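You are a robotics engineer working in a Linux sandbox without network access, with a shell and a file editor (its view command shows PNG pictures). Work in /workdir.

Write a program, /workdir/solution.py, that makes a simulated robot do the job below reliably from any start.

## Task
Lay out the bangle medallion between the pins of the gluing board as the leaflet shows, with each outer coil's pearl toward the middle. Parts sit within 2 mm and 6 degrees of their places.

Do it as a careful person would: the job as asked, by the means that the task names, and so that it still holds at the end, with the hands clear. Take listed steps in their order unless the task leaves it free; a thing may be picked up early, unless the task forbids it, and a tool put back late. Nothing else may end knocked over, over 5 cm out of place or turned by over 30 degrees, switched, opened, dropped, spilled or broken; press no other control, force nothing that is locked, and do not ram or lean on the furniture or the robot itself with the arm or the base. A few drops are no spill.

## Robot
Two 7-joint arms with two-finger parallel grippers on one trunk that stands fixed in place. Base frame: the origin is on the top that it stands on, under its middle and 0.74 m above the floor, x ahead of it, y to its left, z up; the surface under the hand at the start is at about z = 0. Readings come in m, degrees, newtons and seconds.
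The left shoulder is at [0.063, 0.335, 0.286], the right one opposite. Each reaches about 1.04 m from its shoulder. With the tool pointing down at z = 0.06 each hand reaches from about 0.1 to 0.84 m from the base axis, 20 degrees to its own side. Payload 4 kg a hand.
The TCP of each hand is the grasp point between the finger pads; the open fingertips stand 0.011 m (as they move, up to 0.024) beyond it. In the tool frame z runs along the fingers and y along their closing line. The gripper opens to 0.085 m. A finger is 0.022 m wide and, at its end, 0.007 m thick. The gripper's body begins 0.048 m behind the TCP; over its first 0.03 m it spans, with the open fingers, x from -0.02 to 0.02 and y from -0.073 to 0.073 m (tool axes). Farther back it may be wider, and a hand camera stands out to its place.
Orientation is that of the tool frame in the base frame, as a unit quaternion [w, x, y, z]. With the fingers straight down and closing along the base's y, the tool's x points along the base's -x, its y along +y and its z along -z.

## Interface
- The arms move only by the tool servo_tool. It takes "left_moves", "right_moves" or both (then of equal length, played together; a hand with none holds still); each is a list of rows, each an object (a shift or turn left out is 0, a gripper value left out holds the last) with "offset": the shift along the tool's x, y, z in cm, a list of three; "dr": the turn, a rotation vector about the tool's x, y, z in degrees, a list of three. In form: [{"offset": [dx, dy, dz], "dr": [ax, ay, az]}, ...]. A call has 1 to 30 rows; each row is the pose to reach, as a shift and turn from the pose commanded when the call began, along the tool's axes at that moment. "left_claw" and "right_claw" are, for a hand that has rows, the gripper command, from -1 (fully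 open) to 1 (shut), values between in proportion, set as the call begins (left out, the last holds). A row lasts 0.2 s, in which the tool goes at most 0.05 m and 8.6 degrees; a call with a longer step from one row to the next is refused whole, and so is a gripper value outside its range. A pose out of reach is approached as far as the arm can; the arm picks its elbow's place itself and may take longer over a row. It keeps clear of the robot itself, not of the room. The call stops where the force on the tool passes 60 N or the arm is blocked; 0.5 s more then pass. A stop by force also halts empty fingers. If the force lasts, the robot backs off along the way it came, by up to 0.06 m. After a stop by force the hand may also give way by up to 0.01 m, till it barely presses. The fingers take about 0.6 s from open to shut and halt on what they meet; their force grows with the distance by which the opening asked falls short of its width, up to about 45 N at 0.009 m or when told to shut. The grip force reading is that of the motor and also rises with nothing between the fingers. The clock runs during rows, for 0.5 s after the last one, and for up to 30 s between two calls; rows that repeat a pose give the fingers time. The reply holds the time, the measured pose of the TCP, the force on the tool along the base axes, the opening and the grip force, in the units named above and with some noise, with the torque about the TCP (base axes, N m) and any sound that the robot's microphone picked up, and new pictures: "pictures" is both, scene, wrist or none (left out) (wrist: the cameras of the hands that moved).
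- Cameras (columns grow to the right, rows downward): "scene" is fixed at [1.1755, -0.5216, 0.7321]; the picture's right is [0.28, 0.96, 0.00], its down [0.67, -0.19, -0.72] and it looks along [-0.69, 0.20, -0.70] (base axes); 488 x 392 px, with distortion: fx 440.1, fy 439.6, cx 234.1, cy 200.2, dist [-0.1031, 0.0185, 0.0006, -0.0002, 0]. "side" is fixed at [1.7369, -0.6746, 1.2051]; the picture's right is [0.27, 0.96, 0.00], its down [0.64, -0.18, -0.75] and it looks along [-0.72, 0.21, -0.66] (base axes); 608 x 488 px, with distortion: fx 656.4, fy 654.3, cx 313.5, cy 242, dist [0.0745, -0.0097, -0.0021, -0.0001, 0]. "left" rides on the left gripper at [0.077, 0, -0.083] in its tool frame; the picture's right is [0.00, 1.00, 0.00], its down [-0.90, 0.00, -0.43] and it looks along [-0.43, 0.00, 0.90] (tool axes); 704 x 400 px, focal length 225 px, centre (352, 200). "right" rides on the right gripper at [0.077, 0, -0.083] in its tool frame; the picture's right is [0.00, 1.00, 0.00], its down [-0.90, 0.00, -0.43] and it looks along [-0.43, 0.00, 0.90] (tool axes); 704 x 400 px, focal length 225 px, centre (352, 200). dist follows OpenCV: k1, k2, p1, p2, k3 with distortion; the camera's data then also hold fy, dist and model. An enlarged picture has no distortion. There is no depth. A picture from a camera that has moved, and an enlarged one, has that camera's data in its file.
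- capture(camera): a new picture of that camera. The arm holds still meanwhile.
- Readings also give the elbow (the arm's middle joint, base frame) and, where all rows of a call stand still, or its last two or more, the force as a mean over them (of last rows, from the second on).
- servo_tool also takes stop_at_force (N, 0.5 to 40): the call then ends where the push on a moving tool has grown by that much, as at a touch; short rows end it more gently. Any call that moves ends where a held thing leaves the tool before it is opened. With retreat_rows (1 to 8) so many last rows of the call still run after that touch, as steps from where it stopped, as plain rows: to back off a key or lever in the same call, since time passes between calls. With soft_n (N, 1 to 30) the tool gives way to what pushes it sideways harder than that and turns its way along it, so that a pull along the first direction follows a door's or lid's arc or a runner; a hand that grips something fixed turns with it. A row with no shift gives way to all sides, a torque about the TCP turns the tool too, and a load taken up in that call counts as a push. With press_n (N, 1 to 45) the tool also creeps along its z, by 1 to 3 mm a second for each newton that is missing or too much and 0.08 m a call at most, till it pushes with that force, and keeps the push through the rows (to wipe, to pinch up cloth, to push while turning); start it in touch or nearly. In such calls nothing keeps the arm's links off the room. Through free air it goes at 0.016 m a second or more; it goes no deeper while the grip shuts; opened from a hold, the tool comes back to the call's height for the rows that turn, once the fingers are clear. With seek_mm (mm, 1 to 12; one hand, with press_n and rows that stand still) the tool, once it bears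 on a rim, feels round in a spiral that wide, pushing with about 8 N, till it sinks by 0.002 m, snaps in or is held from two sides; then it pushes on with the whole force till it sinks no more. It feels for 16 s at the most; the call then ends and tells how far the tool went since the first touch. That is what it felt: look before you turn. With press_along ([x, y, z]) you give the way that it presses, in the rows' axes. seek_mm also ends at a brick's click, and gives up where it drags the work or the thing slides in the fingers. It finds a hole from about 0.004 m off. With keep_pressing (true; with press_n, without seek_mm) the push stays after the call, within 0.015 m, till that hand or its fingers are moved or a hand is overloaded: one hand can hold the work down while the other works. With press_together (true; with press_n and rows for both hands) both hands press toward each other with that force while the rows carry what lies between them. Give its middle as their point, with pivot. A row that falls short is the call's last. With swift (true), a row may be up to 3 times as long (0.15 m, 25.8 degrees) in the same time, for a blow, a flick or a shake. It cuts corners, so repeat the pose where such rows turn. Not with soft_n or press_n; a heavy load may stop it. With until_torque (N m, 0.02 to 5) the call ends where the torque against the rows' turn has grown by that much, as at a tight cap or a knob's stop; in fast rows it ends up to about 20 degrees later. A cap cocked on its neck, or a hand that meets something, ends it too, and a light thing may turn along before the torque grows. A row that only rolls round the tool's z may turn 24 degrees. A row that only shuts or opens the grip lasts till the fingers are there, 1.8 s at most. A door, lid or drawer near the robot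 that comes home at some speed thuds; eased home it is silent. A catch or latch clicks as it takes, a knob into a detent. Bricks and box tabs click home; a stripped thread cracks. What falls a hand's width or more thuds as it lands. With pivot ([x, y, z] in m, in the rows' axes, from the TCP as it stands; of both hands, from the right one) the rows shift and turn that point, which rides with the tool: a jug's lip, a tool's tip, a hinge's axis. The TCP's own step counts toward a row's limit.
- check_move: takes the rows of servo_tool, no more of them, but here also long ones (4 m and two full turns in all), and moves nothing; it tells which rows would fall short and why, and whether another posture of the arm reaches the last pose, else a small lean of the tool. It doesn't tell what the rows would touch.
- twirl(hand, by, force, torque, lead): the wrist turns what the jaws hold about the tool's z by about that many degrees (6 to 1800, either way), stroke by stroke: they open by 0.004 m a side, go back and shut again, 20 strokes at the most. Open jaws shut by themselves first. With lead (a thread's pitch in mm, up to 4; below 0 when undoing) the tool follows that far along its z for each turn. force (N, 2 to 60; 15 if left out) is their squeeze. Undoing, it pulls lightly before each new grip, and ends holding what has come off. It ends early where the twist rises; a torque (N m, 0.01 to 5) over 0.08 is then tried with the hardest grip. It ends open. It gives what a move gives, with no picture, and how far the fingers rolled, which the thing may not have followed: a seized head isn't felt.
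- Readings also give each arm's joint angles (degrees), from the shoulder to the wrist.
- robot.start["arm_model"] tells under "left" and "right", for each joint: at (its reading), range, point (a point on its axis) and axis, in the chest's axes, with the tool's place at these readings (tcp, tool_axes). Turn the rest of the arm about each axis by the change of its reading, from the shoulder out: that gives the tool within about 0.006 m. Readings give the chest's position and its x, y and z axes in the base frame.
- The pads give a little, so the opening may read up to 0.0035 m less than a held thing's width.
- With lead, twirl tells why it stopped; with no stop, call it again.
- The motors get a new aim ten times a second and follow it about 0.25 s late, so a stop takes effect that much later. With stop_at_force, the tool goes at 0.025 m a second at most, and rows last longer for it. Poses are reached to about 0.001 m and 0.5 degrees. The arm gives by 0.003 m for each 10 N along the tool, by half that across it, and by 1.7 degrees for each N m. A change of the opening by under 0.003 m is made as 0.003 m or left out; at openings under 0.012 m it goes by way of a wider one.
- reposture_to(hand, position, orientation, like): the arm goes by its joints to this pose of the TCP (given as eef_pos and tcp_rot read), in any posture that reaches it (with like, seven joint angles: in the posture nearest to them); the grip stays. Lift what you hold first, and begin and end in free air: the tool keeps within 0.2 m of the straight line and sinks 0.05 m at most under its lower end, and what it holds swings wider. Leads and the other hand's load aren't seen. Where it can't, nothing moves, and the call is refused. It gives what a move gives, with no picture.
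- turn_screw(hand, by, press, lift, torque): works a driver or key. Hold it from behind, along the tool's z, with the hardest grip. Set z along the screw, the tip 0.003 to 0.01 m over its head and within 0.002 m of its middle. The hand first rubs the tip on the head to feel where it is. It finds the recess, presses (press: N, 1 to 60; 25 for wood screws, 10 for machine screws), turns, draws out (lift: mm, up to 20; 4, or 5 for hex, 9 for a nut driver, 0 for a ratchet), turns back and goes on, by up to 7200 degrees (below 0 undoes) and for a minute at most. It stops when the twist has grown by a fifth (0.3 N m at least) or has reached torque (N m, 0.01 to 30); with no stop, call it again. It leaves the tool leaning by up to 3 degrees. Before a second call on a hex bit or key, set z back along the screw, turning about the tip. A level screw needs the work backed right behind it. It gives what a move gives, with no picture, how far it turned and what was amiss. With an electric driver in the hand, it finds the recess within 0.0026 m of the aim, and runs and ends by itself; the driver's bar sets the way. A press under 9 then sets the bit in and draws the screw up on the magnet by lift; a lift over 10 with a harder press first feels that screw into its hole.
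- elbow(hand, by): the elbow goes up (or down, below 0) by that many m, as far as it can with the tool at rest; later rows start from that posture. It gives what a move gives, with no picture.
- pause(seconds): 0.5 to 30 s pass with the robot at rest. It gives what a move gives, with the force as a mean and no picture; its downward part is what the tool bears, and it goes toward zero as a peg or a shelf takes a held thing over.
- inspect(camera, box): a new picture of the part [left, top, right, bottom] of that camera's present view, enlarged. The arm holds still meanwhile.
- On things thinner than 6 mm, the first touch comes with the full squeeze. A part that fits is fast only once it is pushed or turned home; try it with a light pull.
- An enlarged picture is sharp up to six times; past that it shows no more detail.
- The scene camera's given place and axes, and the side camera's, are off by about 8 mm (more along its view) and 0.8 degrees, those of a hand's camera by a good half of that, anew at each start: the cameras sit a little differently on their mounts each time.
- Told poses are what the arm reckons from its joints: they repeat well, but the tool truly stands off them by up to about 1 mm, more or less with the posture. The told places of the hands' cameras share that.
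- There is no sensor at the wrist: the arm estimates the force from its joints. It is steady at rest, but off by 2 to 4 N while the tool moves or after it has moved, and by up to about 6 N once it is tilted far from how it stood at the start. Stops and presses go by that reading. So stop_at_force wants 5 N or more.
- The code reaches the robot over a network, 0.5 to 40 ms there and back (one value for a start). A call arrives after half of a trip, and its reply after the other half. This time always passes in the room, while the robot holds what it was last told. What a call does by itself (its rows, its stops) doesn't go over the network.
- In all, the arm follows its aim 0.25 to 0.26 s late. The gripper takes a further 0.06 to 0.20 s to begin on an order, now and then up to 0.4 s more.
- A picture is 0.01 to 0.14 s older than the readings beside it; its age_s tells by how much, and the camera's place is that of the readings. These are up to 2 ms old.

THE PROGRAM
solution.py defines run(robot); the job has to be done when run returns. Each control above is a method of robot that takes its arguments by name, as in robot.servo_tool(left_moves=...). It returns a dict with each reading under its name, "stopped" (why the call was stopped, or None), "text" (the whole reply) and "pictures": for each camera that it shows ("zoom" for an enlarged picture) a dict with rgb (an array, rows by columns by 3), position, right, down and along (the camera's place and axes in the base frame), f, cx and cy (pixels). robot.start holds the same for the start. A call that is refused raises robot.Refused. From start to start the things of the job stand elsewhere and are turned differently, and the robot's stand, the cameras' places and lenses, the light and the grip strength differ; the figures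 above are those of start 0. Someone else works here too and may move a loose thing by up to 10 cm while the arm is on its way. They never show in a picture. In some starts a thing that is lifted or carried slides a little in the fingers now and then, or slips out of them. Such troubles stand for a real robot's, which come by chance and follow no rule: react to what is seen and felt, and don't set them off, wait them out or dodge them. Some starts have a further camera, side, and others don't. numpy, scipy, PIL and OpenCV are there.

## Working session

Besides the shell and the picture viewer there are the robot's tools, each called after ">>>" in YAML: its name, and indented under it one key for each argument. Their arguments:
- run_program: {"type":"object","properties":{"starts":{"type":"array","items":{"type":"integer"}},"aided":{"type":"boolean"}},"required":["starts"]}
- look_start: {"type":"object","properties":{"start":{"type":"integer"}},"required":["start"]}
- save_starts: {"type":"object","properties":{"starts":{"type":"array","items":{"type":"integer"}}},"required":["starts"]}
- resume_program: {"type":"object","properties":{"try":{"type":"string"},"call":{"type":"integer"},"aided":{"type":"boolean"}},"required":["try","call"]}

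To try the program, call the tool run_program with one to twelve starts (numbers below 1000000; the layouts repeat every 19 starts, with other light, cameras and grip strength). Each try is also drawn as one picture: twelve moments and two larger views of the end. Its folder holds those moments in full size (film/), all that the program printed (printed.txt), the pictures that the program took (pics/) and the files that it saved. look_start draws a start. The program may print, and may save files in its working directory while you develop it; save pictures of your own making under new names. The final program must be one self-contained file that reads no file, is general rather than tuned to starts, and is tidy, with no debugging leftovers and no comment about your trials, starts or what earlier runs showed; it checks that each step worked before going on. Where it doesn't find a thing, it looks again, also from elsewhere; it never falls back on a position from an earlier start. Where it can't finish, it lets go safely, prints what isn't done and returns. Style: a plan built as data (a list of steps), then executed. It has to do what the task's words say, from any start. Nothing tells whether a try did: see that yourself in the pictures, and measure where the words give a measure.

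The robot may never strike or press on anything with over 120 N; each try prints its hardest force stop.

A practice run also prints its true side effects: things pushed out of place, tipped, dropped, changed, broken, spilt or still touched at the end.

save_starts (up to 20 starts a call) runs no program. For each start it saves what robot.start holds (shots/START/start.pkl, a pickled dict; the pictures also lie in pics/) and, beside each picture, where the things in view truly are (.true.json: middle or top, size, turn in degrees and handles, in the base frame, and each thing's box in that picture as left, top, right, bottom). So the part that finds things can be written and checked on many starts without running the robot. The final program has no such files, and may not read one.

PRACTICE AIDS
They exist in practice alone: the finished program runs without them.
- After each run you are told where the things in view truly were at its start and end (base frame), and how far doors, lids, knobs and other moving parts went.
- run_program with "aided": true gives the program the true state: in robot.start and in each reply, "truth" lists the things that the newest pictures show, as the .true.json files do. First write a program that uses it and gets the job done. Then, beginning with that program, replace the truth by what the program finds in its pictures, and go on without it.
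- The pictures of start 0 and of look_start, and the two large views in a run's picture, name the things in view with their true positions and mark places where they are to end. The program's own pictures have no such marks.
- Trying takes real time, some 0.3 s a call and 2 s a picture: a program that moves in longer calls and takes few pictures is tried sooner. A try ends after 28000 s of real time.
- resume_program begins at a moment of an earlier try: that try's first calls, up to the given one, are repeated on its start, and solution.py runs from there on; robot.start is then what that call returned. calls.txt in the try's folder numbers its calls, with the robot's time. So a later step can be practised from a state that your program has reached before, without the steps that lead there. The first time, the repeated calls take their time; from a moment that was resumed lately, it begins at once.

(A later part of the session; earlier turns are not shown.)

```bash
cd /workdir; cp dev/final_v4.py solution.py; cat src/80_job.py
```

```text
# ---------------------------------------------------------------- the work

class Job:
    def __init__(self, robot):
        self.robot = robot
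        self.arm = self.board = self.leaflet = None
        self.views = []     # those of the last survey
        self.rests, self.stands, self.loose = [], [], []
        self.fallen = []    # where a part that has left the fingers may lie
        self.laid, self.doubtful = [], set()    # steps; the doubtful ones lie only near their seats
        self.held = None    # a Part whose frame is given in the tool's
        self.grips = []     # the tool poses at which the present step has taken hold so far
        self.awkward = []   # the places at which it has found parts that it can't get at
        self.tumbled = False    # whether its part has fallen, and is one that may then lie on its side or its head
        self.handled = False    # whether a part has been moved since the review began

    # ------------------------------------------------------------ getting ready

    def prepare(self):
        """Find the board, give the work to the nearer arm, calibrate its camera and survey the table."""
        pictures = self.robot.start["pictures"].values()
        guesses = sorted((spot_board(View(picture), (400, 0), 900, 2.0) for picture in pictures), key=lambda g: -g[0])
        arms = [Arm(self.robot, side) for side in ("left", "right")]
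        for _, self.board in guesses:
            self.arm, idle = sorted(arms, key=lambda arm: length(arm.shoulder - origin(self.board)))
            try:
                idle.park()
                self.arm.lift(LOOK_HEIGHT)
                self.arm.sweep(tool_pose([*origin(self.board)[:2], LOOK_HEIGHT], self.outward() + 90))
                self.arm.home = self.arm.reading("joint angles")
                self.seek_board()
                self.calibrate()
                self.survey()
                return
            except Setback as setback:
                print(f"Getting ready: {setback}.")
        raise Setback("the work can't be made out")

    def outward(self):
        return bearing(origin(self.board) - self.arm.shoulder)

    def seek_board(self):
        """Find the board roughly. With parts on it its two ends look alike, and then the lesser turn counts."""
        for twist in (90, 270):
            self.travel(self.arm.viewpoint(origin(self.board), 330, self.outward() + twist, ahead=12), opening=WIDEST)
            score, board = spot_board(self.arm.look(), origin(self.board), 300, 1.0)
            if score > (0.3 if self.laid else 0.55):
                reverse = self.laid and abs(yaw_of(inverse(self.board) @ board)) > 90
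                self.board = board @ about(Z, 180 if reverse else 0)
                return
        raise Setback("the gluing board isn't in sight")

    def look_over_board(self):
        """Measure the board's place from above, seeking it first if it has been moved."""
        for _ in range(2):
            view = self.look_down_at(self.board, 125)
            found = view and refit_board(view, self.board, self.taken())
            if found and found.share > 0.4:
                self.board = level(origin(found.frame), yaw_of(found.frame))
                return
            self.seek_board()
        raise Setback("the board's marks can't be made out")

    def calibrate(self):
        """Look at the board from all round to learn how the camera sits on the hand."""
        arm, sightings = self.arm, []
        for twist, tilt in ((90, 0), (135, -25), (180, 0), (225, 20), (270, 0)):
            arm.sweep(arm.viewpoint(origin(self.board), 200, self.outward() + twist, tilt, 10))
            view = arm.look(origin(self.board), 85)
            found = refit_board(view, self.board)
            if found.count > 120:
                sightings.append((view.told, inverse(view.camera) @ found.frame))
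                arm.mount, self.board = solve_mount(sightings)
                patch = apply(found.frame, lattice(*[np.arange(-20, 21, 4)] * 2, [0]))
                colour = np.nanmedian(view.colours(patch[None])[0], 0)
                arm.cast = arm.cast + colour - colour.mean() - CREAM
        if len(sightings) < 4:
            raise Setback("the board's marks can't be made out")

    def survey(self):
        """Map the leaflet, the holders and the loose parts from above the board."""
        arm, middle, views, points = self.arm, origin(self.board) * [1, 1, 0], [], []
        arm.move(raised(arm.tool, 30), pace=15, opening=WIDEST)
        for twist, shifts in ((270, (-1, 1)), (90, (1, -1))):
            heading, pair = self.outward() + twist, []
            for shift in shifts:
                aside = shift * toward(self.outward())
                self.travel(arm.viewpoint(middle + 50 * aside, 400, heading))
                pair.append(arm.look())
                views.append(arm.look(middle + 200 * aside + 130 * toward(heading), 210))
            points.append(stereo_points(*pair))
        if self.leaflet is None:
            points = np.vstack(points)
            self.leaflet = find_leaflet(points[length(points[:, :2] - middle[:2]) < WORK_HALF + 100])
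        self.views, self.loose = views, [part for part in self.loose if part.traced]
        for kind in dict.fromkeys(step.kind for step in PLAN):
            missing = (sum(step.kind is kind and step not in self.laid for step in PLAN)
                       - sum(part.kind is kind for part in self.loose))
            for frame, view in islice(self.sightings(kind), max(missing, 0)):
                self.note(Part(kind, frame), view)

    def sightings(self, kind):
        """The frames at which the last survey may show a part not yet known, likeliest first, each with its view."""
        screen, given = self.relief(0), []
        finds = [(score + 0.15 * (height == BOARD_HEIGHT) + 0.1 * (height == STAND_HEIGHT), frame, view)
                 for view in self.views for height in kind.levels
                 for score, frame in spot(view, kind, level([*origin(self.board)[:2], height]), WORK_HALF, 1.25)]
        for _, frame, view in sorted(finds, key=lambda find: -find[0]):
            sight = np.linspace(origin(frame) + 25 * Z, origin(view.camera), 40)
            if (self.may_lie(frame) and self.is_new(kind, frame) and screen.gap(np.eye(4), sight) > 0
                    and all(apart(frame, other) > 14 for other in given)):
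                given.append(frame)
                yield frame, view

    def taken(self):
        """Where the parts lie, in the board's frame."""
        return [step.seat for step in self.laid] + [inverse(self.board) @ part.frame for part in self.loose]

    def may_lie(self, frame):
        """Whether a frame has the board's height just where it is over the board."""
        local = origin(inverse(self.board) @ frame)
        return (np.abs(local[:2]) < BOARD_HALF).all() == (origin(frame)[2] > BOARD_HEIGHT - 1)

    def is_new(self, kind, frame):
        """Whether a part there would be none of those known, nor a piece of one."""
        alike = {COIL: (COIL, CENTRE), PEARL: (PEARL, COIL)}.get(kind, (kind,))
        loose = [part.frame for part in self.loose if part.kind in alike]
        laid = [self.board @ step.seat for step in self.laid if step.kind in alike]
        on_top = 0.65 * kind.body[0][1] + 0.15 * lean_of(frame)
        return (all(apart(frame, other) > 0.7 * kind.radius + 12 for other in loose)
                and all(apart(frame, other) > 12 or origin(frame - other)[2] > on_top for other in laid))

    def note(self, part, view):
        """Enter a loose part, and the holder that it lies on."""
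        self.loose.append(part)
        if part.kind is PEARL and part.traced:
            self.stands = [other for other in self.stands if apart(other, part.frame) > 16]
            if abs(origin(part.frame)[2] - STAND_HEIGHT) < 2:
                self.stands.append(level([*origin(part.frame)[:2], 0]))
        rest = find_rest(view, part.frame) if part.kind is BANGLE else None
        if rest is not None:
            self.rests = [other for other in self.rests if apart(other, rest) > 40] + [rest]

    def relief(self, margin, without=None):
        relief = Relief(origin(self.board), margin)
        relief.add_block(self.board, BOARD_HALF, 0)
        relief.add_post(pose(self.arm.shoulder), 55, 0)
        for x, y, radius, height in PINS:
            relief.add_post(self.board @ pose((x, y, 0)), radius, height)
        for stand in self.stands:
            relief.add_post(stand, 14, STAND_HEIGHT)
        for rest in self.rests:
            relief.add_block(rest, (60, 25), 7)
            for side in (-1, 1):
                relief.add_block(rest @ pose(17 * side * Y), (60, 3), REST_HEIGHT)
        for part in self.loose + [Part(step.kind, self.board @ step.seat) for step in self.laid]:
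            for radius, height in part.kind.body if part is not without else ():
                relief.add_post(part.frame, radius, height)
        if self.leaflet is not None:
            relief.add_leaflet(*self.leaflet)
        return relief

    # ------------------------------------------------------------ moving about

    def travel(self, goal, **options):
        """Move through free air, by way of another pose if something stands in the straight way."""
        self.arm.straighten()
        arm, start, relief = self.arm, self.arm.tool, self.relief(2)
        widths = (arm.opening, options.get("opening", arm.opening))
        skin = hand_skin(min(widths), max(widths))
        if self.held:
            skin = np.vstack([skin, apply(self.held.frame, circle(self.held.kind.radius, 16).points)])
        room = min(6, relief.gap(start, skin) - 1, relief.gap(goal, skin) - 1)

        def clear(first, second):
            poses = arm.path(first, second, 10)
            return arm.spans(poses[:-1]).all() and relief.gap(poses, skin).min() > room

        pace = 25 if self.held else 40
        if not clear(start, goal):
            straight = arm.path(start, goal, 10)
            shifts = pose(lattice(*[np.arange(-150, 151, 50)] * 2, (0, 25, 70, 150)))
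            stops = np.concatenate([shifts @ end for end in (start, straight[len(straight) // 2], goal)])
            detours = length(origin(stops - start)) + length(origin(stops - goal)) + origin(stops)[:, 2]
            usable = arm.spans(stops) & (relief.gap(stops, skin) > room)
            stop = next((stop for stop in stops[usable][np.argsort(detours[usable])]
                         if clear(start, stop) and clear(stop, goal)), None)
            if stop is None:
                raise Setback("there is no clear way")
            arm.sweep(stop, pace)
        arm.sweep(goal, pace, **options)

    def go_over(self, frame, slant=3, twist=None):
        """Bring the camera close over a frame, as near that slant and twist as there is room for; whether there is."""
        arm = self.arm
        heading, tilt, distance = lattice(np.arange(0, 360, 10), np.arange(-50, 21, 10), (165, 200, 250, 320)).T
        tools = arm.viewpoint(origin(frame), distance, heading, tilt, np.clip(slant - tilt, 3, max(slant, 30)))
        astray = np.abs(arm.twist_of(tools) - (twist or arm.twist_of(arm.tool)))
        cost = arm.strain(tools) + distance / 25 + astray / (15 if twist else 60)
        cost[self.relief(4).gap(tools, hand_skin(30, WIDEST)) < 15] = np.inf
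        if np.isfinite(cost.min()):
            self.travel(tools[cost.argmin()], opening=WIDEST)
        return np.isfinite(cost.min())

    def look_down_at(self, frame, radius, slant=3, twist=None):
        return self.arm.look(origin(frame), radius) if self.go_over(frame, slant, twist) else None

    def hover(self, tool):
        """The pose straight above at which the hand and its load pass over the work."""
        lowest = apply(tool, hand_skin(0, 0))[:, 2].min()
        if self.held:
            lowest = min(lowest, origin(tool @ self.held.frame)[2])
        return raised(tool, max(CARRY_HEIGHT - lowest, 12))

    # ------------------------------------------------------------ choosing poses

    def releases(self, step, held, reliefs):
        """The tool poses that leave a part held like this on its seat, and their costs."""
        seats = self.board @ step.seat @ about(Z, np.arange(0, 360, 360 if step.keyed else 7.5))
        tools = seats @ inverse(held)
        skin = hand_skin(step.kind.width, step.kind.width + RELEASE_ROOM)
        drop, wary_drop = (np.maximum(1.0 - relief.gap(tools, skin), 0.4) for relief in reliefs)
        tools = raised(tools, drop)
        cost = self.arm.strain(tools) + (drop + 0.2 * wary_drop) * (2 if step.keyed else 0.2)
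        return tools, np.where(drop < LONGEST_DROP, cost, np.inf)

    def grips_on(self, part):
        """The tool poses that could take the part, were it alone, and their costs."""
        arm, kind = self.arm, part.kind
        heading, tilt, aside, depth = lattice(
            np.arange(0, 360, 5), np.arange(-55, 46, 5), np.linspace(-1, 1, 9), (0.75, 1, 1.4, 1.8)).T
        cost = 3 * aside ** 2 + 8 * np.abs(depth - 1) + np.maximum(tilt, 0) / 3
        aside, depth = aside * (PAD_HALF - 0.8 * kind.bite), depth * kind.bite
        contact = np.column_stack([aside, 0 * tilt, fingertip(kind.width) - depth])
        tools = tool_pose(origin(part.frame @ pose(kind.waist * Z)), heading, tilt) @ pose(-contact)
        cost += arm.strain(tools) + np.abs(arm.twist_of(tools) - arm.twist_of(arm.tool)) / 120
        cost += 60 * np.abs(tools[:, :3, 1] @ part.frame[:3, 2])
        for earlier in self.grips:
            cost += 8 * (apart(tools, earlier) < 30) * (np.abs(wrapped(heading - heading_of(earlier))) < 20)
        corners = apply(inverse(part.frame) @ tools, lattice([-PAD_HALF, PAD_HALF], [0], [fingertip(kind.width)]))
        usable = np.isfinite(cost + arm.strain(raised(tools, 40))) & (corners[..., 2].min(1) >= kind.lowest)
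        return tools[usable], cost[usable]

    def refusals(self, part):
        """How often the present step has found no room for the fingers at this part."""
        return sum(apart(part.frame, place) < 10 for place in self.awkward)

    def choose_grip(self, step, part):
        """The tool pose and the opening that take the part best, given what stands about it and where it has to go."""
        tools, plain_cost = self.grips_on(part)
        daring = 0.4 * min(self.refusals(part), 3)
        close, near, wide = (self.relief(margin - daring, part) for margin in MARGINS)
        least, best, width = np.inf, None, part.kind.width
        for room, surcharge in APPROACHES:
            cost, skin = plain_cost + surcharge, hand_skin(width, width + room)
            for batch in np.array_split(np.argsort(cost), len(cost) // 100 + 1):
                if not len(batch) or cost[batch[0]] >= least:
                    break
                lack = np.maximum(0.5 - close.gap(tools[batch], skin), 0)
                cost[batch] += np.where(lack > part.kind.graze, np.inf, 10 * lack)
                for relief, penalty in ((near, 5), (wide, 3)):
< truncated lines 262-349 >
...frame
            try:
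                self.travel(self.hover(grip), opening=opening)
            except Setback:
                self.grips.append(grip)
                raise
            found = self.behold(kind, planned)
            if not found:
                part.traced = False
                raise Setback("it is no longer where it was")
            part.frame = grounded(kind, steadied(found.frame, planned))
            if length(origin(part.frame - planned)) < 2.5 and length(turn_of(inverse(planned) @ part.frame)) < 5:
                break
        self.grips.append(pose(origin(part.frame - planned)) @ grip)
        if not arm.lower(self.grips[-1]):
            raise Setback("the fingers met something")
        arm.grasp(kind.width, kind.force)
        if not arm.holds:
            arm.set_opening(opening)
            raise Setback("the fingers closed on nothing")
        self.held = Part(kind, inverse(arm.tool) @ part.frame)
        self.loose.remove(part)
        arm.move(self.hover(arm.aim), pace=10)

    def check_hold(self):
        """See how the part sits in the fingers now. A ball may lie too dark there; the feel of it then has to do."""
        frame = self.arm.tool @ self.held.frame
        found = self.arm.holds and self.behold(self.held.kind, frame)
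        if found:
            self.held.frame = inverse(self.arm.tool) @ steadied(found.frame, frame)
        elif not (self.arm.holds and self.held.kind.ball):
            raise Setback("it isn't to be seen in the fingers")

    def check_board(self, step):
        """Measure the board's place about a seat anew, in this posture of the arm."""
        view = self.arm.look(apply(self.board, [0.7 * origin(step.seat)])[0], 85)
        curves = board_curves(view, self.board, self.taken())
        found = fit([view], curves, self.board, (1.5, 0.7, 0.15, 0.7), (2.5, 1.5, 1, 0.7))
        if found.share < 0.2:
            raise Setback("the board isn't where it was")
        self.board = level(origin(found.frame), yaw_of(found.frame))

    def place(self, step):
        arm = self.arm
        self.travel(self.hover(self.choose_release(step)))
        self.check_board(step)
        for _ in range(5):
            self.check_hold()
            goal = self.choose_release(step)
            height, turn = origin(arm.tool - goal)[2], length(turn_of(inverse(goal) @ arm.tool))
            if height < 1.5 and apart(arm.tool, goal) < 1.5 and turn < 2 and arm.settle(goal):
                break
            if height < 7:
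                arm.move(raised(arm.aim, 10 - height), pace=10)
            arm.move(raised(goal, 10), pace=10)
            arm.settle(raised(goal, 10))
            if not arm.lower(goal):
                arm.move(raised(arm.tool, 8), pace=10)
        else:
            raise Setback("it doesn't go down between the pins")
        return self.let_go(self.board @ step.seat)

    def let_go(self, landing):
        """Open the fingers and lift them; gives the part, which counts as loose at its landing place."""
        part = Part(self.held.kind, landing, traced=True)
        self.arm.set_opening(part.kind.width + RELEASE_ROOM)
        self.held = None
        self.loose.append(part)
        self.arm.move(self.hover(self.arm.aim), pace=8)
        return part

    def free_bangle(self, step, part):
        """Push a bangle that leans on a pin or a coil from within, up over those below it, till it falls home."""
        arm, lying = self.arm, inverse(self.board) @ part.frame
        self.travel(tool_pose(origin(self.board) + 65 * Z, self.outward() + 180), opening=CENTRE.width + 4.5)
        self.check_board(step)
        seat, frame = self.board @ step.seat, self.board @ lying
        downhill = bearing(origin(seat - frame) + 25 * frame[:3, 2])
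        slack = np.sqrt(BANGLE_BORE ** 2 - (arm.opening / 2 + 7) ** 2) - PAD_HALF
        depth = max(origin(lying)[2] - BANGLE_BORE * np.sin(np.radians(lean_of(lying))) - 1, DISC + 1)
        middles = tool_pose(origin(self.board) + (depth + fingertip(arm.opening)) * Z, downhill + np.array([0, 180]))
        shift, climb = apart(frame, seat), max(origin(step.seat)[2] + 1 - depth, 0)
        beyond, rise = np.transpose([(-3 - shift, 0), (-shift, 0), (-shift / 2, climb / 2), (0, climb), (2.3, climb)])
        push = (pose(np.outer(slack + beyond, toward(downhill)) + np.outer(rise, Z))
                @ middles[arm.strain(middles).argmin()])
        self.travel(self.hover(push[0]))
        if arm.lower(push[0]):
            arm.follow(push[1:], stop_at_force=8)
            arm.move(raised(push[0], climb), pace=3)
        arm.move(self.hover(arm.aim), pace=8)

    def lift_bangle(self, step, part):
        """Spread the fingers inside a bangle that is caught, lift it free and set it level on its seat."""
        arm, lying = self.arm, inverse(self.board) @ part.frame
        spread = 2 * (np.sqrt(BANGLE_BORE ** 2 - PAD_HALF ** 2) - 7)
        self.travel(tool_pose(origin(self.board) + 65 * Z, self.outward() + 180), opening=spread - 7)
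        self.check_board(step)
        seat, frame = self.board @ step.seat, self.board @ lying
        headings = bearing(origin(seat - frame) + 25 * frame[:3, 2]) + np.array([0, 180])
        holds = tool_pose((fingertip(spread) - 0.7) * Z, headings)
        hold = holds[arm.strain(pose(origin(seat)) @ holds).argmin()]
        grip = frame @ about(Z, -yaw_of(frame)) @ hold
        self.travel(self.hover(grip))
        if arm.lower(grip):
            arm.set_opening(spread + SQUEEZES[0] + 1)
            arm.move(raised(arm.aim, 6), pace=3)
            arm.move(raised(pose(origin(seat)) @ hold, 8), pace=3)
            arm.lower(raised(pose(origin(seat)) @ hold, 1.2))
            arm.set_opening(spread - 6)
        arm.move(self.hover(arm.aim), pace=8)

    def roll_pearl(self, step, part):
        """Roll a pearl to the middle of its coil, under the edge of one tilted fingertip."""
        arm, miss = self.arm, origin(inverse(self.board @ step.seat) @ part.frame) * [1, 1, 0]
        way = ROLL_HEIGHT * Z + np.outer(np.linspace(1, -1, 5), miss * min(1, 3.5 / length(miss)))
        edge = np.array([-PAD_HALF, ROLL_OPENING / 2 + 3.5, fingertip(ROLL_OPENING)])

        def stroke():
            return tool_pose(apply(self.board @ step.seat, way), self.outward() + 180, -32) @ pose(-edge)

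        self.travel(self.hover(stroke()[0]), opening=ROLL_OPENING)
        self.check_board(step)
        arm.move(raised(stroke()[0], 7), pace=10)
        arm.settle(raised(stroke()[0], 7))
        if arm.lower(stroke()[0]):
            arm.follow(stroke()[1:])
        arm.move(raised(arm.aim, 4), pace=1)
        arm.move(self.hover(arm.aim), pace=8)
        self.go_over(self.board @ step.seat)

    def right(self, step):
        """Bring a fallen pompom to its seat and turn it there, hold by hold, till its foot is hidden; gives it."""
        for _ in range(7):
            part, seat = self.find(step), self.board @ step.seat
            if apart(part.frame, seat) < 20:
                middle = pose(origin(part.frame) + POMPOM.waist * Z)
                views = [self.look_down_at(middle, 30, slant, twist) for slant, twist in ALL_ROUND]
                foot = find_foot(filter(None, views), origin(middle))
                if foot is None:
                    self.tumbled = False
                    return part
                lean = min(np.degrees(np.arctan2(length(foot[:2]), -foot[2])), WIDEST_TURN)
                part.frame = middle @ about(toward(bearing(foot) - 90), lean) @ pose(-POMPOM.waist * Z)
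            self.pick(step, part)
            self.place(replace(step, seat=raised(step.seat, 5))).frame = self.board @ step.seat
            self.arm.move(raised(self.arm.aim, 20), pace=10)
        raise Setback("it doesn't come to stand on its foot")

    def pinch(self, step):
        """Shut the fingers lightly about the seat from two sides; that centres a fluffy part better than sight can."""
        arm, kind = self.arm, step.kind

        def around(turn):
            middle = origin(self.board @ step.seat) + (kind.waist - 5 + fingertip(kind.width)) * Z
            return tool_pose(middle, self.outward() + turn)

        for turn in (135, 225):
            self.travel(self.hover(around(turn)), opening=kind.width + 24)
            self.check_board(step)
            if arm.lower(around(turn)):
                arm.set_opening(kind.width + 1)
                arm.set_opening(kind.width + 14)
            arm.move(self.hover(arm.aim), pace=8)
        self.go_over(self.board @ step.seat)

    def measure(self, step, part):
        """Measure a part that lies about its seat against the board; whether it is seen there."""
        if step.kind is BANGLE:
            views, guess = [], inverse(self.board) @ part.frame
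            for twist in sorted((90, 270), key=lambda twist: abs(twist - self.arm.twist_of(self.arm.tool))):
                view = self.look_down_at(self.board @ step.seat, 45, 30, twist)
                if not view:
                    return False
                self.check_board(step)
                view.told = inverse(self.board) @ view.told
                views.append(view)
            found = top_bangle(views, step.seat, guess)
        else:
            self.check_board(step)
            found = self.behold(step.kind, part.frame)
        if found:
            part.frame = self.board @ found.frame if step.kind is BANGLE else found.frame
        return bool(found)

    def attempt(self, step, lenience):
        """One try at a step; gives the part and whether it is then seen on its seat."""
        def done():
            return self.measure(step, part) and seated(step, self.board, part.frame, lenience)

        part = self.right(step) if self.tumbled else self.find(step)
        close = apart(part.frame, self.board @ step.seat) < 9
        if close and done():
            return part, True
        self.handled = True
        if close and step.kind is BANGLE:
            self.free_bangle(step, part)
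        elif close and step.kind is PEARL:
            self.roll_pearl(step, part)
        elif not (close and step.pinched):
            self.pick(step, part)
            part = self.place(step)
        if step.pinched:
            self.pinch(step)
        part.frame = self.board @ step.seat
        return part, done()

    def recover(self):
        """Get the hand up and empty after a setback."""
        arm, held = self.arm, self.held
        trail = arm.trail[::-2]
        arm.follow(arm.path(arm.aim, raised(arm.aim, 4), 4))
        if held and not arm.holds:
            self.held, self.tumbled = None, held.kind is POMPOM
            for tool in trail:
                below = level(origin(tool @ held.frame) * [1, 1, 0])
                if all(apart(below, other) > 10 for other in self.fallen):
                    self.fallen.append(raised(below, 0 if self.may_lie(below) else BOARD_HEIGHT))
        arm.straighten()
        arm.move(self.hover(arm.aim), pace=10)
        if self.held:
            self.travel(self.hover(self.grips[-1]))
            arm.lower(raised(self.grips[-1], 0.5))
            self.let_go(arm.tool @ held.frame)

    def work(self, step, leniences):
        """Carry out a step, judging each result by the next lenience; after a setback, take stock and start afresh."""
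        self.grips, self.awkward, self.tumbled, setbacks, shaken = [], [], False, 0, False
        while leniences and setbacks < MOST_SETBACKS:
            try:
                if shaken:
                    self.recover()
                    self.look_over_board()
                if shaken and setbacks > 1:
                    self.survey()
                shaken = False
                part, done = self.attempt(step, leniences[0])
                if done:
                    return self.enter(step, part)
                print(f"{step.name}: it doesn't lie on its seat yet.")
                leniences = leniences[1:]
            except (Setback, self.robot.Refused) as setback:
                print(f"{step.name}: {setback}.")
                setbacks, shaken = setbacks + 1, True
        self.recover()
        part = self.find(step)
        if apart(part.frame, self.board @ step.seat) > 9:
            raise Setback(f"the {step.name} can't be laid")
        self.enter(step, part)
        self.doubtful.add(step)

    def enter(self, step, part):
        self.loose.remove(part)
        self.laid.append(step)
        self.doubtful.discard(step)

    def review(self):
        """Look at each part again and put it right if need be; whether all could be left as it was."""
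        self.handled = False
        self.look_over_board()
        for step in PLAN:
            if not step.covered and step not in self.doubtful:
                self.laid.remove(step)
                self.loose.append(Part(step.kind, self.board @ step.seat, traced=True))
                self.work(step, MENDING)
        return not self.handled

    def retire(self):
        """Let go of what is held and take the hand clear of the work."""
        try:
            self.recover()
            self.travel(tool_pose([*origin(self.board)[:2], 200], self.outward() + 180), opening=WIDEST)
        except (Setback, self.robot.Refused) as setback:
            print(f"The hand can't be taken clear: {setback}.")


def steadied(frame, earlier):
    """A part's new frame, its turn averaged with the earlier one where the change is within what pictures can tell."""
    turn = yaw_of(inverse(earlier) @ frame)
    return frame @ about(Z, -turn / 2) if abs(turn) < 4.5 else frame


def grounded(kind, frame):
    """A part's frame, brought halfway to the height that it must have if it lies flat at one of its levels."""
    misses = origin(frame)[2] - np.array(kind.levels)
    miss = misses[np.abs(misses).argmin()]
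    return raised(frame, -0.5 * miss) if abs(miss) < 2 and lean_of(frame) < 3 else frame


def seated(step, board, frame, lenience):
    """Whether a part lies on its seat: within the step's own limits at lenience 0, within the task's at 1."""
    miss = inverse(board @ step.seat) @ frame
    misses = (apart(miss, pose()), abs(origin(miss)[2]), lean_of(miss), abs(yaw_of(miss)) * step.keyed)
    limits = np.array([step.play, step.rise, 4.5, 3.5])
    return bool((misses < limits + lenience * (TOLERANCES - limits)).all())


def run(robot):
    job = Job(robot)
    try:
        job.prepare()
        for step in PLAN:
            if step.kind.elusive:
                job.seek(step)
        for step in PLAN:
            job.work(step, LAYING)
        for _ in range(2):
            if job.review():
                break
    except (Setback, robot.Refused) as setback:
        print(f"Stopping: {setback}.")
    job.retire()
    left = [step.name for step in PLAN if step not in job.laid or step in job.doubtful]
    print(f"Not done, or not seen to be: {', '.join(left)}." if left else "The medallion is laid out.")
```

```bash
cd /workdir; cat src/45_parts.py
```

```text
# ---------------------------------------------------------------- the parts

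# A part's frame lies in the middle of its foot; a coil's x points to its pearl.
# The groove between a coil's turns: its radius at every 6 degrees.
GROOVE = np.array([
    937, 962, 990, 1012, 1019, 1033, 1059, 1078, 1087, 1096, 1105, 1119, 1127, 1130, 1132, 1132, 1141, 1145, 1135,
    1131, 1132, 1131, 1123, 1114, 1107, 1094, 1084, 1075, 1066, 1061, 1054, 1044, 1036, 1037, 1039, 1038, 1040,
    1046, 1060, 1075, 1075, 1068, 1070, 1074, 1080, 1084, 1084, 1080, 1078, 1082, 1092, 1098, 1087, 1084, 1088,
    1103, 1116, 1118, 1126, 1137, 1153, 1181, 1192, 1204, 1219, 1234, 1240, 1246, 1258, 1269, 1287, 1285, 1291,
    1302, 1307, 1308, 1318, 1325, 1324, 1315, 1311, 1312, 1315, 1304, 1294, 1289, 1279, 1273, 1278, 1262, 1255,
    1248, 1250, 1242, 1238, 1240, 1246, 1259, 1260, 1258, 1258, 1263, 1268, 1267, 1261, 1262, 1261, 1263, 1260,
    1257, 1254, 1249, 1256, 1268, 1269, 1271, 1285, 1299, 1317, 1324, 1344, 1368, 1385, 1423]) / 100
GROOVE_ANGLES = -86.6 + 6.0 * np.arange(len(GROOVE))
GROOVE_HEIGHT = 9.8
GROOVE_POINTS = GROOVE[:, None] * toward(GROOVE_ANGLES) + GROOVE_HEIGHT * Z
# Ways in which a fallen coil may lie on other things.
TUMBLES = np.array([pose(5 * Z), pose(10 * Z)] + [
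    pose((2 + lean / 4) * Z, lean * toward(way)) for lean in (12, 24, 36, 48) for way in range(0, 360, 720 // lean)])
BANGLE_BORE = 30.5
REST_HEIGHT = 16.0
STAND_HEIGHT = 12.0


@dataclass(frozen=True, eq=False)
class Mark:
    """How a part shows from above: a ring whose tone is higher than in the rings beside it."""
    tone: tuple
    ring: tuple
    beside: tuple       # the last of these lies outside the part
    contrast: float
    warm: tuple         # the usual range of the ring's own colour; sunlight or shade may take it beyond
    pink: tuple
    height: float
    wound: bool = False     # whether lines run round it, which tell it even among its like


@dataclass(frozen=True, eq=False)
class Kind:
    name: str
    body: tuple         # pairs of radius and height
    levels: tuple       # the heights at which it may lie, likeliest first
    mark: Mark
    curves: list
    width: float        # between the pads
    waist: float        # the height at which the pads take it
    bite: float         # how far inside the pads' edges that point should lie
    lowest: float       # how low the fingertips may go
    graze: float = 0.0  # how far they may press into what it lies on
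    force: float = 12   # the least with which the pads should press
    share: float = 0.3  # of its curves, what has to be seen
    reaches: tuple = (3, 1.5, 0.8, 0.6)
    slant: float = 3    # the angle from above at which it is best measured
    ball: bool = False
    elusive: bool = False   # easily mistaken from afar and easily knocked, so it is sought before the work begins

    @property
    def radius(self):
        return self.body[0][0]


@dataclass(eq=False)
class Part:
    kind: Kind
    frame: np.ndarray
    traced: bool = False    # whether its place is known from more than a survey


def tube(radius, height, girth, tone, contrast):
    return [circle(radius, 90, height * Z, tone=tone, contrast=contrast, side=side, swell=side * girth)
            for side in (1, -1)]


def ball(radius, height, tone, contrast):
    return [circle(0, 72, height * Z, tone=tone, contrast=contrast, side=1, swell=radius)]


CENTRE = Kind(
    "centre piece", ((33.5, 1.2), (15, 11)), (0, BOARD_HEIGHT),
    Mark(PINK, (19, 31), ((0, 13), (36, 42)), 0.2, (0, 0.5), (0.5, 1.2), 1),
    [circle(33.15, 120, 0.6 * Z, tone=PINK, contrast=0.2, side=1, swell=0.4)],
    width=29.5, waist=8, bite=4.5, lowest=2.5)
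COIL = Kind(
    "coil", ((15, 10),), (0, BOARD_HEIGHT),
    Mark(BROWN, (9, 14), ((19, 25),), 0.2, (0.3, 1.1), (-0.5, -0.09), 8, wound=True),
    [Curve(GROOVE_POINTS, unit(np.gradient(GROOVE_POINTS, axis=0)))],
    width=29.5, waist=9, bite=4, lowest=1, share=0.72, reaches=(0.8, 0.6, 0.5))
BANGLE = Kind(
    "bangle", ((33.5, 3),), (REST_HEIGHT, 0, BOARD_HEIGHT + 10),
    Mark(GREEN, (30.5, 33.5), ((26, 29), (35, 38)), 0.1, (-1.5, 0.4), (-4, -0.15), 1.5),
    tube(31.95, 1.5, 1.25, GREEN, 0.25),
    width=66.8, waist=1.5, bite=3.3, lowest=-4, graze=2.3, share=0.45, reaches=(3, 1.6, 1.2), slant=25)
PEARL = Kind(
    "pearl", ((4.5, 9),), (STAND_HEIGHT, 0, BOARD_HEIGHT),
    Mark(BRIGHT, (0, 3), ((5.5, 8.5),), 0.1, (0, 0.5), (-0.25, 0.15), 4.5),
    ball(4.45, 4.5, None, 0.15),
    width=8.8, waist=4.5, bite=1.8, lowest=2.5, share=0.45, reaches=(2, 1, 0.6), ball=True, elusive=True)
RING = Kind(
    "hanging ring", ((24, 7),), (0, BOARD_HEIGHT),
    Mark(WARM, (17.5, 23.5), ((10, 15), (26, 31)), 0.2, (0.8, 2.5), (-0.9, 0.3), 3.5),
    tube(20.5, 3.5, 3.5, WARM, 0.2),
    width=48, waist=3.5, bite=2.5, lowest=0.8)
POMPOM = Kind(
    "pompom", ((22, 40),), (0, BOARD_HEIGHT),
    Mark(RED, (0, 19), ((27, 35),), 0.8, (1, 3), (1, 3), 17),
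    ball(21.5, 15.5, RED, 0.3),
    width=38, waist=17, bite=8, lowest=5, force=5, reaches=(6, 5, 5), ball=True)


def spot(view, kind, around, half, step=1.0):
    """Where the view shows the kind's mark near a level frame: pairs of (score, frame), odd colours last."""
    mark = kind.mark
    chart = Chart(view, raised(around, mark.height), half, step)
    tone = chart.tone(mark.tone)
    score = chart.band(tone, *mark.ring) - np.max([chart.band(tone, *ring) for ring in mark.beside], 0)
    if mark.wound:
        score += 8 * (chart.roundness(mark.ring[0] - 2, mark.ring[1] + 2.5) - 0.2)
    colours, whole = chart.band(chart.logs, *mark.ring), chart.band(chart.seen, *mark.ring)
    spokes = toward(np.arange(48) * 7.5)[:, :2] / step
    found = []
    for cell in chart.peaks(score, 12, mark.contrast):
        tints = np.array([WARM, PINK]) @ colours[tuple(cell)]
        oddness = np.abs(tints - np.clip(tints, *np.transpose([mark.warm, mark.pink]))) @ (1, 2)
        if whole[tuple(cell)] > 0.8 and oddness < 0.45:
            ring, outside = (chart.read(tone, cell + np.multiply.outer(np.linspace(*radii, 5), spokes)).mean(0)
                             for radii in (mark.ring, mark.beside[-1]))
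            weakest = (ring - outside).reshape(8, -1).mean(1).min()
            merit = (score[tuple(cell)] + 2 * weakest) / 3 - 5 * (oddness > 0) - oddness
            found.append((merit, raised(chart.frame_at(cell), -mark.height)))
    return sorted(found, key=lambda pair: -pair[0])


def top_bangle(views, seat, guess):
    """The pose of the uppermost of the bangles stacked about a seat, from views on opposite sides; or None."""
    curves = [replace(curve, upper=True, swell=1.5 * curve.side) for curve in BANGLE.curves]
    starts = [guess, seat, raised(seat, -3)]
    for shift, lean, ways in ((2, 6, np.arange(0, 360, 60)), (6.5, 12, np.arange(0, 360, 36))):
        starts += list(seat @ pose(shift * toward(ways) + 3 * Z, lean * toward(ways - 90)))
    found = best_fit(fit(views, curves, start, (3, 3, 8, 0.01), (3, 1.6, 1)) for start in starts)
    return found if found.share > BANGLE.share else None


def find_foot(views, middle):
    """The way from a pompom's middle to its flat foot, where no strands stand out; None if the views don't show it."""
    turn, slope = lattice(np.arange(0, 360, 6), np.arange(0, 127, 6)).T
    ways, total, weight = level(middle, turn) @ about(Y, slope), 0.1, np.full(len(turn), 0.1)
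    cap = unit(np.vstack([Z + radius * toward(np.arange(0, 360, 3.6 / radius)) for radius in (0.1, 0.2, 0.3, 0.4)]))
    for view in views:
        red, grain = np.float32(view.logs @ RED > 1), view.grain(middle)
        fine, coarse = (cv2.GaussianBlur(red * view.logs[..., 0], (0, 0), blur / grain)
                        / (cv2.GaussianBlur(red, (0, 0), blur / grain) + 1e-3) for blur in (0.3, 1))
        facing = ways[:, :3, 2] @ unit(origin(view.camera) - middle)
        # Edge on, the foot shows as a gap in the outline; face on, as a smooth patch that lies deeper.
        pixels = view.pixels(apply(ways, np.multiply.outer(20 - 7 * np.maximum(facing, 0), cap)))
        strands = cv2.remap(red * np.abs(fine - coarse), np.float32(pixels), None, cv2.INTER_LINEAR).mean(1)
        say = np.clip(facing + 0.2, 0, 1)
        total, weight = total + say * strands / (np.median(strands[facing > 0]) + 1e-6), weight + say
    roughness = total / weight
    return ways[roughness.argmin(), :3, 2] if roughness.min() < 0.38 else None


def align_groove(view, guess, doubt):
    """The coil's pose near the guess at which its groove lies on the darkest lines."""
    chart = Chart(view, guess @ pose(GROOVE_HEIGHT * Z), 15 + doubt, 0.25)
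    bright = chart.tone(BRIGHT)
    lines = np.clip(cv2.GaussianBlur(bright, (0, 0), 3) - cv2.GaussianBlur(bright, (0, 0), 0.7), -0.2, 0.2)
    reach, best = int(15 / chart.step), (-np.inf, guess)
    for yaw in range(0, 360, 8):
        pattern = np.zeros((2 * reach + 1,) * 2, np.float32)
        pattern[tuple(np.rint(apply(about(Z, yaw), GROOVE_POINTS)[:, :2] / chart.step).astype(int).T + reach)] = 1
        _, score, _, (column, row) = cv2.minMaxLoc(cv2.matchTemplate(lines, pattern, cv2.TM_CCORR))
        if score > best[0]:
            best = (score, chart.frame_at((row + reach, column + reach), yaw) @ pose(-GROOVE_HEIGHT * Z))
    return best[1]


def groove_turn(view, frame):
    """How far a coil is turned from the frame, told by the ends and the bends of its groove."""
    def bends(unwound):
        blurs = [ndimage.gaussian_filter(unwound, (1, width), mode=("wrap", "nearest")) for width in (1.5, 6)]
        lines = np.clip(blurs[0] - blurs[1], -0.25, 0.25)
        return np.fft.rfft(lines - ndimage.gaussian_filter1d(lines, 7, axis=0, mode="wrap"), axis=0)

    radii, angles = np.arange(7, 16, 0.1), np.arange(GROOVE_ANGLES[0] - 3, GROOVE_ANGLES[-1] + 4).astype(int)
    pattern = np.zeros((360, len(radii)))
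    beside = radii - np.interp(angles, GROOVE_ANGLES, GROOVE)[:, None]
    np.add.at(pattern, angles % 360, -0.6 * np.exp(-5 * beside ** 2))
    points = apply(frame, toward(np.arange(360.0))[:, None] * radii[:, None] + GROOVE_HEIGHT * Z)
    seen = np.nan_to_num(view.colours(points) @ BRIGHT)
    return wrapped(np.fft.irfft((bends(seen) * bends(pattern).conj()).sum(1), 1440).argmax() / 4)


def locate(view, kind, guess, doubt=4.0):
    """The part's pose within the doubt of the guess, or None if the view doesn't show it there."""
    def refine(start, lean):
        return fit([view], kind.curves, start, (3, 0.1 if kind.ball else 3, lean, 0.01), kind.reaches)

    hub = kind.curves[0].points[0]
    sight = unit(origin(inverse(guess) @ view.camera) - hub)
    if kind.ball and sight[2] < 0.55:
        # From the side, a ball's outline tells its height rather than its distance: turn it to face the camera.
        swivel = pose(hub, np.degrees(np.arccos(sight[2])) * unit(np.cross(Z, sight))) @ pose(-hub)
        found = locate(view, kind, guess @ swivel, doubt)
        return found and replace(found, frame=found.frame @ inverse(swivel))
    if kind is COIL:
        starts = [align_groove(view, guess, doubt)]
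    else:
        count = round(doubt / kind.reaches[0] / 1.5)
        ticks = np.arange(-count, count + 1) * doubt / max(count, 1)
        starts = guess @ pose(lattice(ticks, ticks, [0]))
    lean = 0.01 if kind.ball else 8
    found = best_fit(refine(start, lean) for start in starts)
    plain = refine(pose(origin(found.frame - guess)) @ guess @ about(Z, yaw_of(inverse(guess) @ found.frame)), 0.01)
    if plain.count > 0.9 * found.count:
        found, lean = plain, 0.01
    for _ in range(3 if kind is COIL else 0):
        found = refine(found.frame @ about(Z, groove_turn(view, found.frame)), lean)
    middle = origin(found.frame @ pose(kind.waist * Z))
    facing = unit(origin(view.camera) - middle) @ found.frame[:3, 2]
    needed = kind.share * (np.clip(facing / 0.8, 0.8, 1) ** 1.5 if kind is COIL else 1)
    if kind is PEARL and np.median(view.colours(middle + lattice([-2, 0, 2], [-2, 0, 2], [0])[None]) @ RED) > 0.18:
        return None
    return found if found.share > needed and found.count > 15 else None
```

```bash
cd /workdir; sed -n 258,352p src/80_job.py; cat src/70_plan.py; cat src/30_fit.py
```

```text
                    break
                lack = np.maximum(0.5 - close.gap(tools[batch], skin), 0)
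                cost[batch] += np.where(lack > part.kind.graze, np.inf, 10 * lack)
                for relief, penalty in ((near, 5), (wide, 3)):
                    cost[batch] += np.where(relief.gap(tools[batch], skin) < 0.5, penalty, 0)
                for index in batch[cost[batch] < least]:
                    held = inverse(tools[index]) @ part.frame
                    total = cost[index] + self.releases(step, held, (close, near))[1].min()
                    if total < least:
                        least, best = total, (tools[index], width + room)
        if best is None:
            self.awkward.append(part.frame)
            raise Setback("the fingers can't get at it")
        return best

    def choose_release(self, step):
        tools, cost = self.releases(step, self.held.frame, [self.relief(margin) for margin in MARGINS[:2]])
        cost = cost + np.abs(self.arm.twist_of(tools) - self.arm.twist_of(self.arm.tool)) / 60
        if np.isinf(cost.min()):
            raise Setback("it can't be set down as it is held")
        return tools[cost.argmin()]

    # ------------------------------------------------------------ one step

    def make_out(self, view, kind, near, doubt):
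        """A loose part of this kind near a frame, at whatever height and lean it lies; or None."""
        guesses = [level([*origin(near)[:2], height]) for height in kind.levels]
        guesses = [near] + [guess for guess in guesses if self.may_lie(guess)]
        if kind is COIL:
            guesses += list(guesses[-1] @ TUMBLES)
        fits, new = [], []
        for found in filter(None, (locate(view, kind, guess, doubt) for guess in guesses)):
            fits.append(found)
            new.append(self.is_new(kind, found.frame))
            if new[-1] and found.share > 0.93:
                break
        best = [found for found, is_new in zip(fits, new) if is_new and all(
            other.count <= found.count or apart(other.frame, found.frame) > 12 for other in fits)]
        return Part(kind, best_fit(best).frame, traced=True) if best else None

    def leads(self, step):
        """Places to seek the step's part: where it fell or was last seen, then those that a new survey shows."""
        def preference(part):
            return self.refusals(part), not part.traced, apart(part.frame, self.board @ step.seat)

        def known():
            for part in sorted((part for part in self.loose if part.kind is step.kind), key=preference):
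                self.loose.remove(part)
                yield part.frame

        fallen, self.fallen = self.fallen, []
        yield from fallen or islice(known(), 1)
        self.survey()
        yield from known()
        yield from (frame for frame, _ in islice(self.sightings(step.kind), 8))

    def seek(self, step):
        """A loose part for the step, seen from close by; or None."""
        for lead in self.leads(step):
            view = self.look_down_at(lead, step.kind.radius + 22, step.kind.slant)
            part = view and self.make_out(view, step.kind, lead, 14)
            if part:
                if part.kind is PEARL and origin(part.frame)[2] < BOARD_HEIGHT - 2:
                    part.frame = self.sound(part.frame, view)
                self.note(part, view)
                return part
        return None

    def sound(self, pearl, view):
        """A pearl's frame on its stand or on the table, whichever a second, slanting view bears out."""
        other, sight = self.look_down_at(pearl, 25, 30), origin(pearl - view.camera) + PEARL.waist * Z
        for height in (STAND_HEIGHT, 0) if other else ():
            guess = pose(sight * (height - origin(pearl)[2]) / sight[2]) @ pearl
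            found = locate(other, PEARL, guess)
            if found and apart(found.frame, guess) < 3:
                return guess
        return pearl

    def find(self, step):
        part = self.seek(step)
        if not part:
            raise Setback(f"no loose {step.kind.name} is in sight")
        return part

    def behold(self, kind, frame):
        """The part at about that frame, seen from where the hand is; or None."""
        return locate(self.arm.look(origin(frame @ pose(kind.waist * Z)), kind.radius + 8), kind, frame)

    def pick(self, step, part):
        arm, kind = self.arm, part.kind
        for _ in range(3):
            (grip, opening), planned = self.choose_grip(step, part), part.frame
            try:
                self.travel(self.hover(grip), opening=opening)
            except Setback:
# ---------------------------------------------------------------- the plan

@dataclass(frozen=True, eq=False)
class Step:
    name: str
    kind: Kind
    seat: np.ndarray        # in the board's frame
    play: float             # how far it may be seen to lie beside its seat
    rise: float = 2.0       # and how far over or under it
    keyed: bool = False     # whether its turn matters
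    pinched: bool = False   # whether it is centred with the fingers once it is down
    covered: bool = False   # whether later parts hide it


DISC = CENTRE.body[0][1]
BANGLE_ROOM = 0.4       # the coils go this far outward, so that the bangles pass them freely
PLAN = [
    Step("centre piece", CENTRE, pose(), play=1.0, covered=True),
    *(Step(f"coil {n + 1}", COIL, level(SLOTS[n], SLOT_ANGLES[n] + 180) @ pose(-BANGLE_ROOM * X), play=1.0, keyed=True)
      for n in range(8)),
    *(Step(f"bangle {n + 1}", BANGLE, pose((DISC + 3 * n) * Z), play=1.8, rise=1.0, covered=n < 2) for n in range(3)),
    Step("pearl", PEARL, pose(DISC * Z), play=1.15),
    Step("hanging ring", RING, pose(POST), play=1.6),
    Step("pompom", POMPOM, pose(NEST), play=1.1, pinched=True),
]
TOLERANCES = np.array([2.0, 2.0, 6.0, 6.0])         # the task's: sideways, upward, lean and turn
LAYING = (0, 0, 0, 0.2, 0.4, 0.6, 0.6, 0.8, 1, 1)   # the lenience of each attempt at a step
MENDING = (1.3, 1, 1, 1, 1)                         # the same in the review, which only touches what is plainly amiss

MOST_SETBACKS = 10                      # in one step
ROLL_OPENING = 15.0                     # puts the idle finger between the centre coil and the bangles
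ROLL_HEIGHT = 7.5                       # over the pearl's foot, so that the finger bears on it lightly
WIDEST_TURN = 66.0                      # about a level axis, in one hold
ALL_ROUND = ((3, None), (48, 55), (48, 135), (48, 225), (48, 305))      # the slants and twists of views from all sides
CARRY_HEIGHT = 48.0                     # of the fingertips or of the foot of what they hold
APPROACHES = ((13.0, 0), (5.0, 10))     # the opening beyond the part's width as the fingers come, and its cost
RELEASE_ROOM = 4.0                      # the same as they go
LONGEST_DROP = 20.0
MARGINS = (0.6, 2.0, 5.0)               # the room about the fingers: needed, good and ample


# ---------------------------------------------------------------- fitting outlines to pictures

@dataclass
class Curve:
    """A dark line (side 0), or a border whose tone is higher inside (1) or outside (-1); with no tone, any border."""
    points: np.ndarray
    tangents: np.ndarray
    tone: tuple = BRIGHT
    contrast: float = 0.08
    side: int = 0
    swell: float = 0.0          # the border of a tube or ball lies this far out from the points
    ground: tuple = (-9, 9)     # the warmth allowed on both sides of it
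    blur: float = 0.0           # for a border with broad, even ground on both sides
    upper: bool = False         # only where it faces upward, for a thing that lies on others of its colour


@dataclass
class Fit:
    frame: np.ndarray
    share: float                # of the curves' points in view, those that the pictures bear out
    count: int


def best_fit(fits):
    return max(fits, key=lambda found: found.count)


def circle(radius, count, centre=(0, 0, 0), **traits):
    angles = np.arange(count) * 360 / count
    return Curve(centre + radius * toward(angles), toward(angles + 90), **traits)


def trace(view, curve, frame, reach):
    """Seek a curve within reach of where the frame puts it.

    Gives a row for each point found: the point, the normal of the plane of sight in which it
    was found and that plane's distance from the base origin; also how many points were in view.
    """
    eye = origin(view.camera)
    points, tangents = apply(frame, curve.points), curve.tangents @ frame[:3, :3].T
    outward = unit(np.cross(tangents, eye - points))
    step = max(view.grain(origin(frame)) / 2, 0.05)
    flank = max(int(round(max(1.5 * curve.blur, 0.3 if curve.side else 0.55) / step)), 3 if curve.side else 5)
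    span = int(reach / step) + 2
    offsets = np.arange(-span - flank, span + flank + 1) * step + curve.swell
    colours = view.colours(points[:, None] + offsets[:, None] * outward[:, None])
    if curve.blur:
        colours = ndimage.gaussian_filter1d(colours, curve.blur / step, axis=1, mode="nearest")
    inner, middle, outer = colours[:, :-2 * flank], colours[:, flank:-flank], colours[:, 2 * flank:]
    if curve.tone is None:
        strength = shape = length(inner - outer)
    elif curve.side:
        strength = shape = curve.side * (inner - outer) @ curve.tone
    else:
        strength = np.minimum((inner - middle) @ curve.tone, (outer - middle) @ curve.tone)
        shape = ((inner + outer) / 2 - middle) @ curve.tone
    allowed = (colours @ WARM > curve.ground[0]) & (colours @ WARM < curve.ground[1])
    strength = np.where(allowed[:, :-2 * flank] & allowed[:, 2 * flank:], strength, 0)
    nearness = 1 - 0.4 * np.abs(np.arange(-span, span + 1)) / span
    best = np.clip(np.argmax(np.nan_to_num(strength) * nearness, 1), 1, 2 * span - 1)
    rows = np.arange(len(points))
    before, at, after = (shape[rows, best + k] for k in (-1, 0, 1))
    nudge = np.clip(0.5 * (before - after) / np.minimum(before - 2 * at + after, -1e-6), -2, 2)
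    in_view = np.isfinite(middle[:, span, 0]) & (curve.side * outward[:, 2] > (0.1 if curve.upper else -2))
    found = in_view & (strength[rows, best] > curve.contrast) & np.isfinite(nudge)
    spots = points + (offsets[best + flank] + step * nudge)[:, None] * outward
    normals = unit(np.cross(tangents, eye - spots))
    table = np.column_stack([curve.points, normals, normals @ eye - curve.swell])
    return table[found], int(in_view.sum())


def fit(views, curves, guess, slack, reaches):
    """Refine a pose on the views. slack tells how far the guess may be off in its own axes: across, up, lean, yaw."""
    axes = np.kron(np.eye(2), guess[:3, :3])
    stiffness = axes * np.array(slack, float)[[0, 0, 1, 2, 2, 3]] ** -2 @ axes.T
    frame = guess
    for reach in reaches:
        traces = [trace(view, curve, frame, reach) for view in views for curve in curves]
        local, normals, distances = np.split(np.vstack([table for table, _ in traces]), [3, 6], 1)
        for _ in range(6):
            points = apply(frame, local)
            misses = (normals * points).sum(1) - distances[:, 0]
            slopes = np.hstack([normals, np.radians(np.cross(points - origin(frame), normals))])
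            weighted = slopes.T * 6 / (1 + (4 * misses / reach) ** 2)
            drift = np.append(origin(frame) - origin(guess), turn_of(frame @ inverse(guess)))
            change = -np.linalg.solve(weighted @ slopes + stiffness, weighted @ misses + stiffness @ drift)
            frame = pose(origin(frame) + change[:3], change[3:]) @ pose(-origin(frame)) @ frame
    count = int((np.abs(misses) < 0.45 * reaches[-1]).sum())
    return Fit(frame, count / max(sum(seen for _, seen in traces), 1), count)
```

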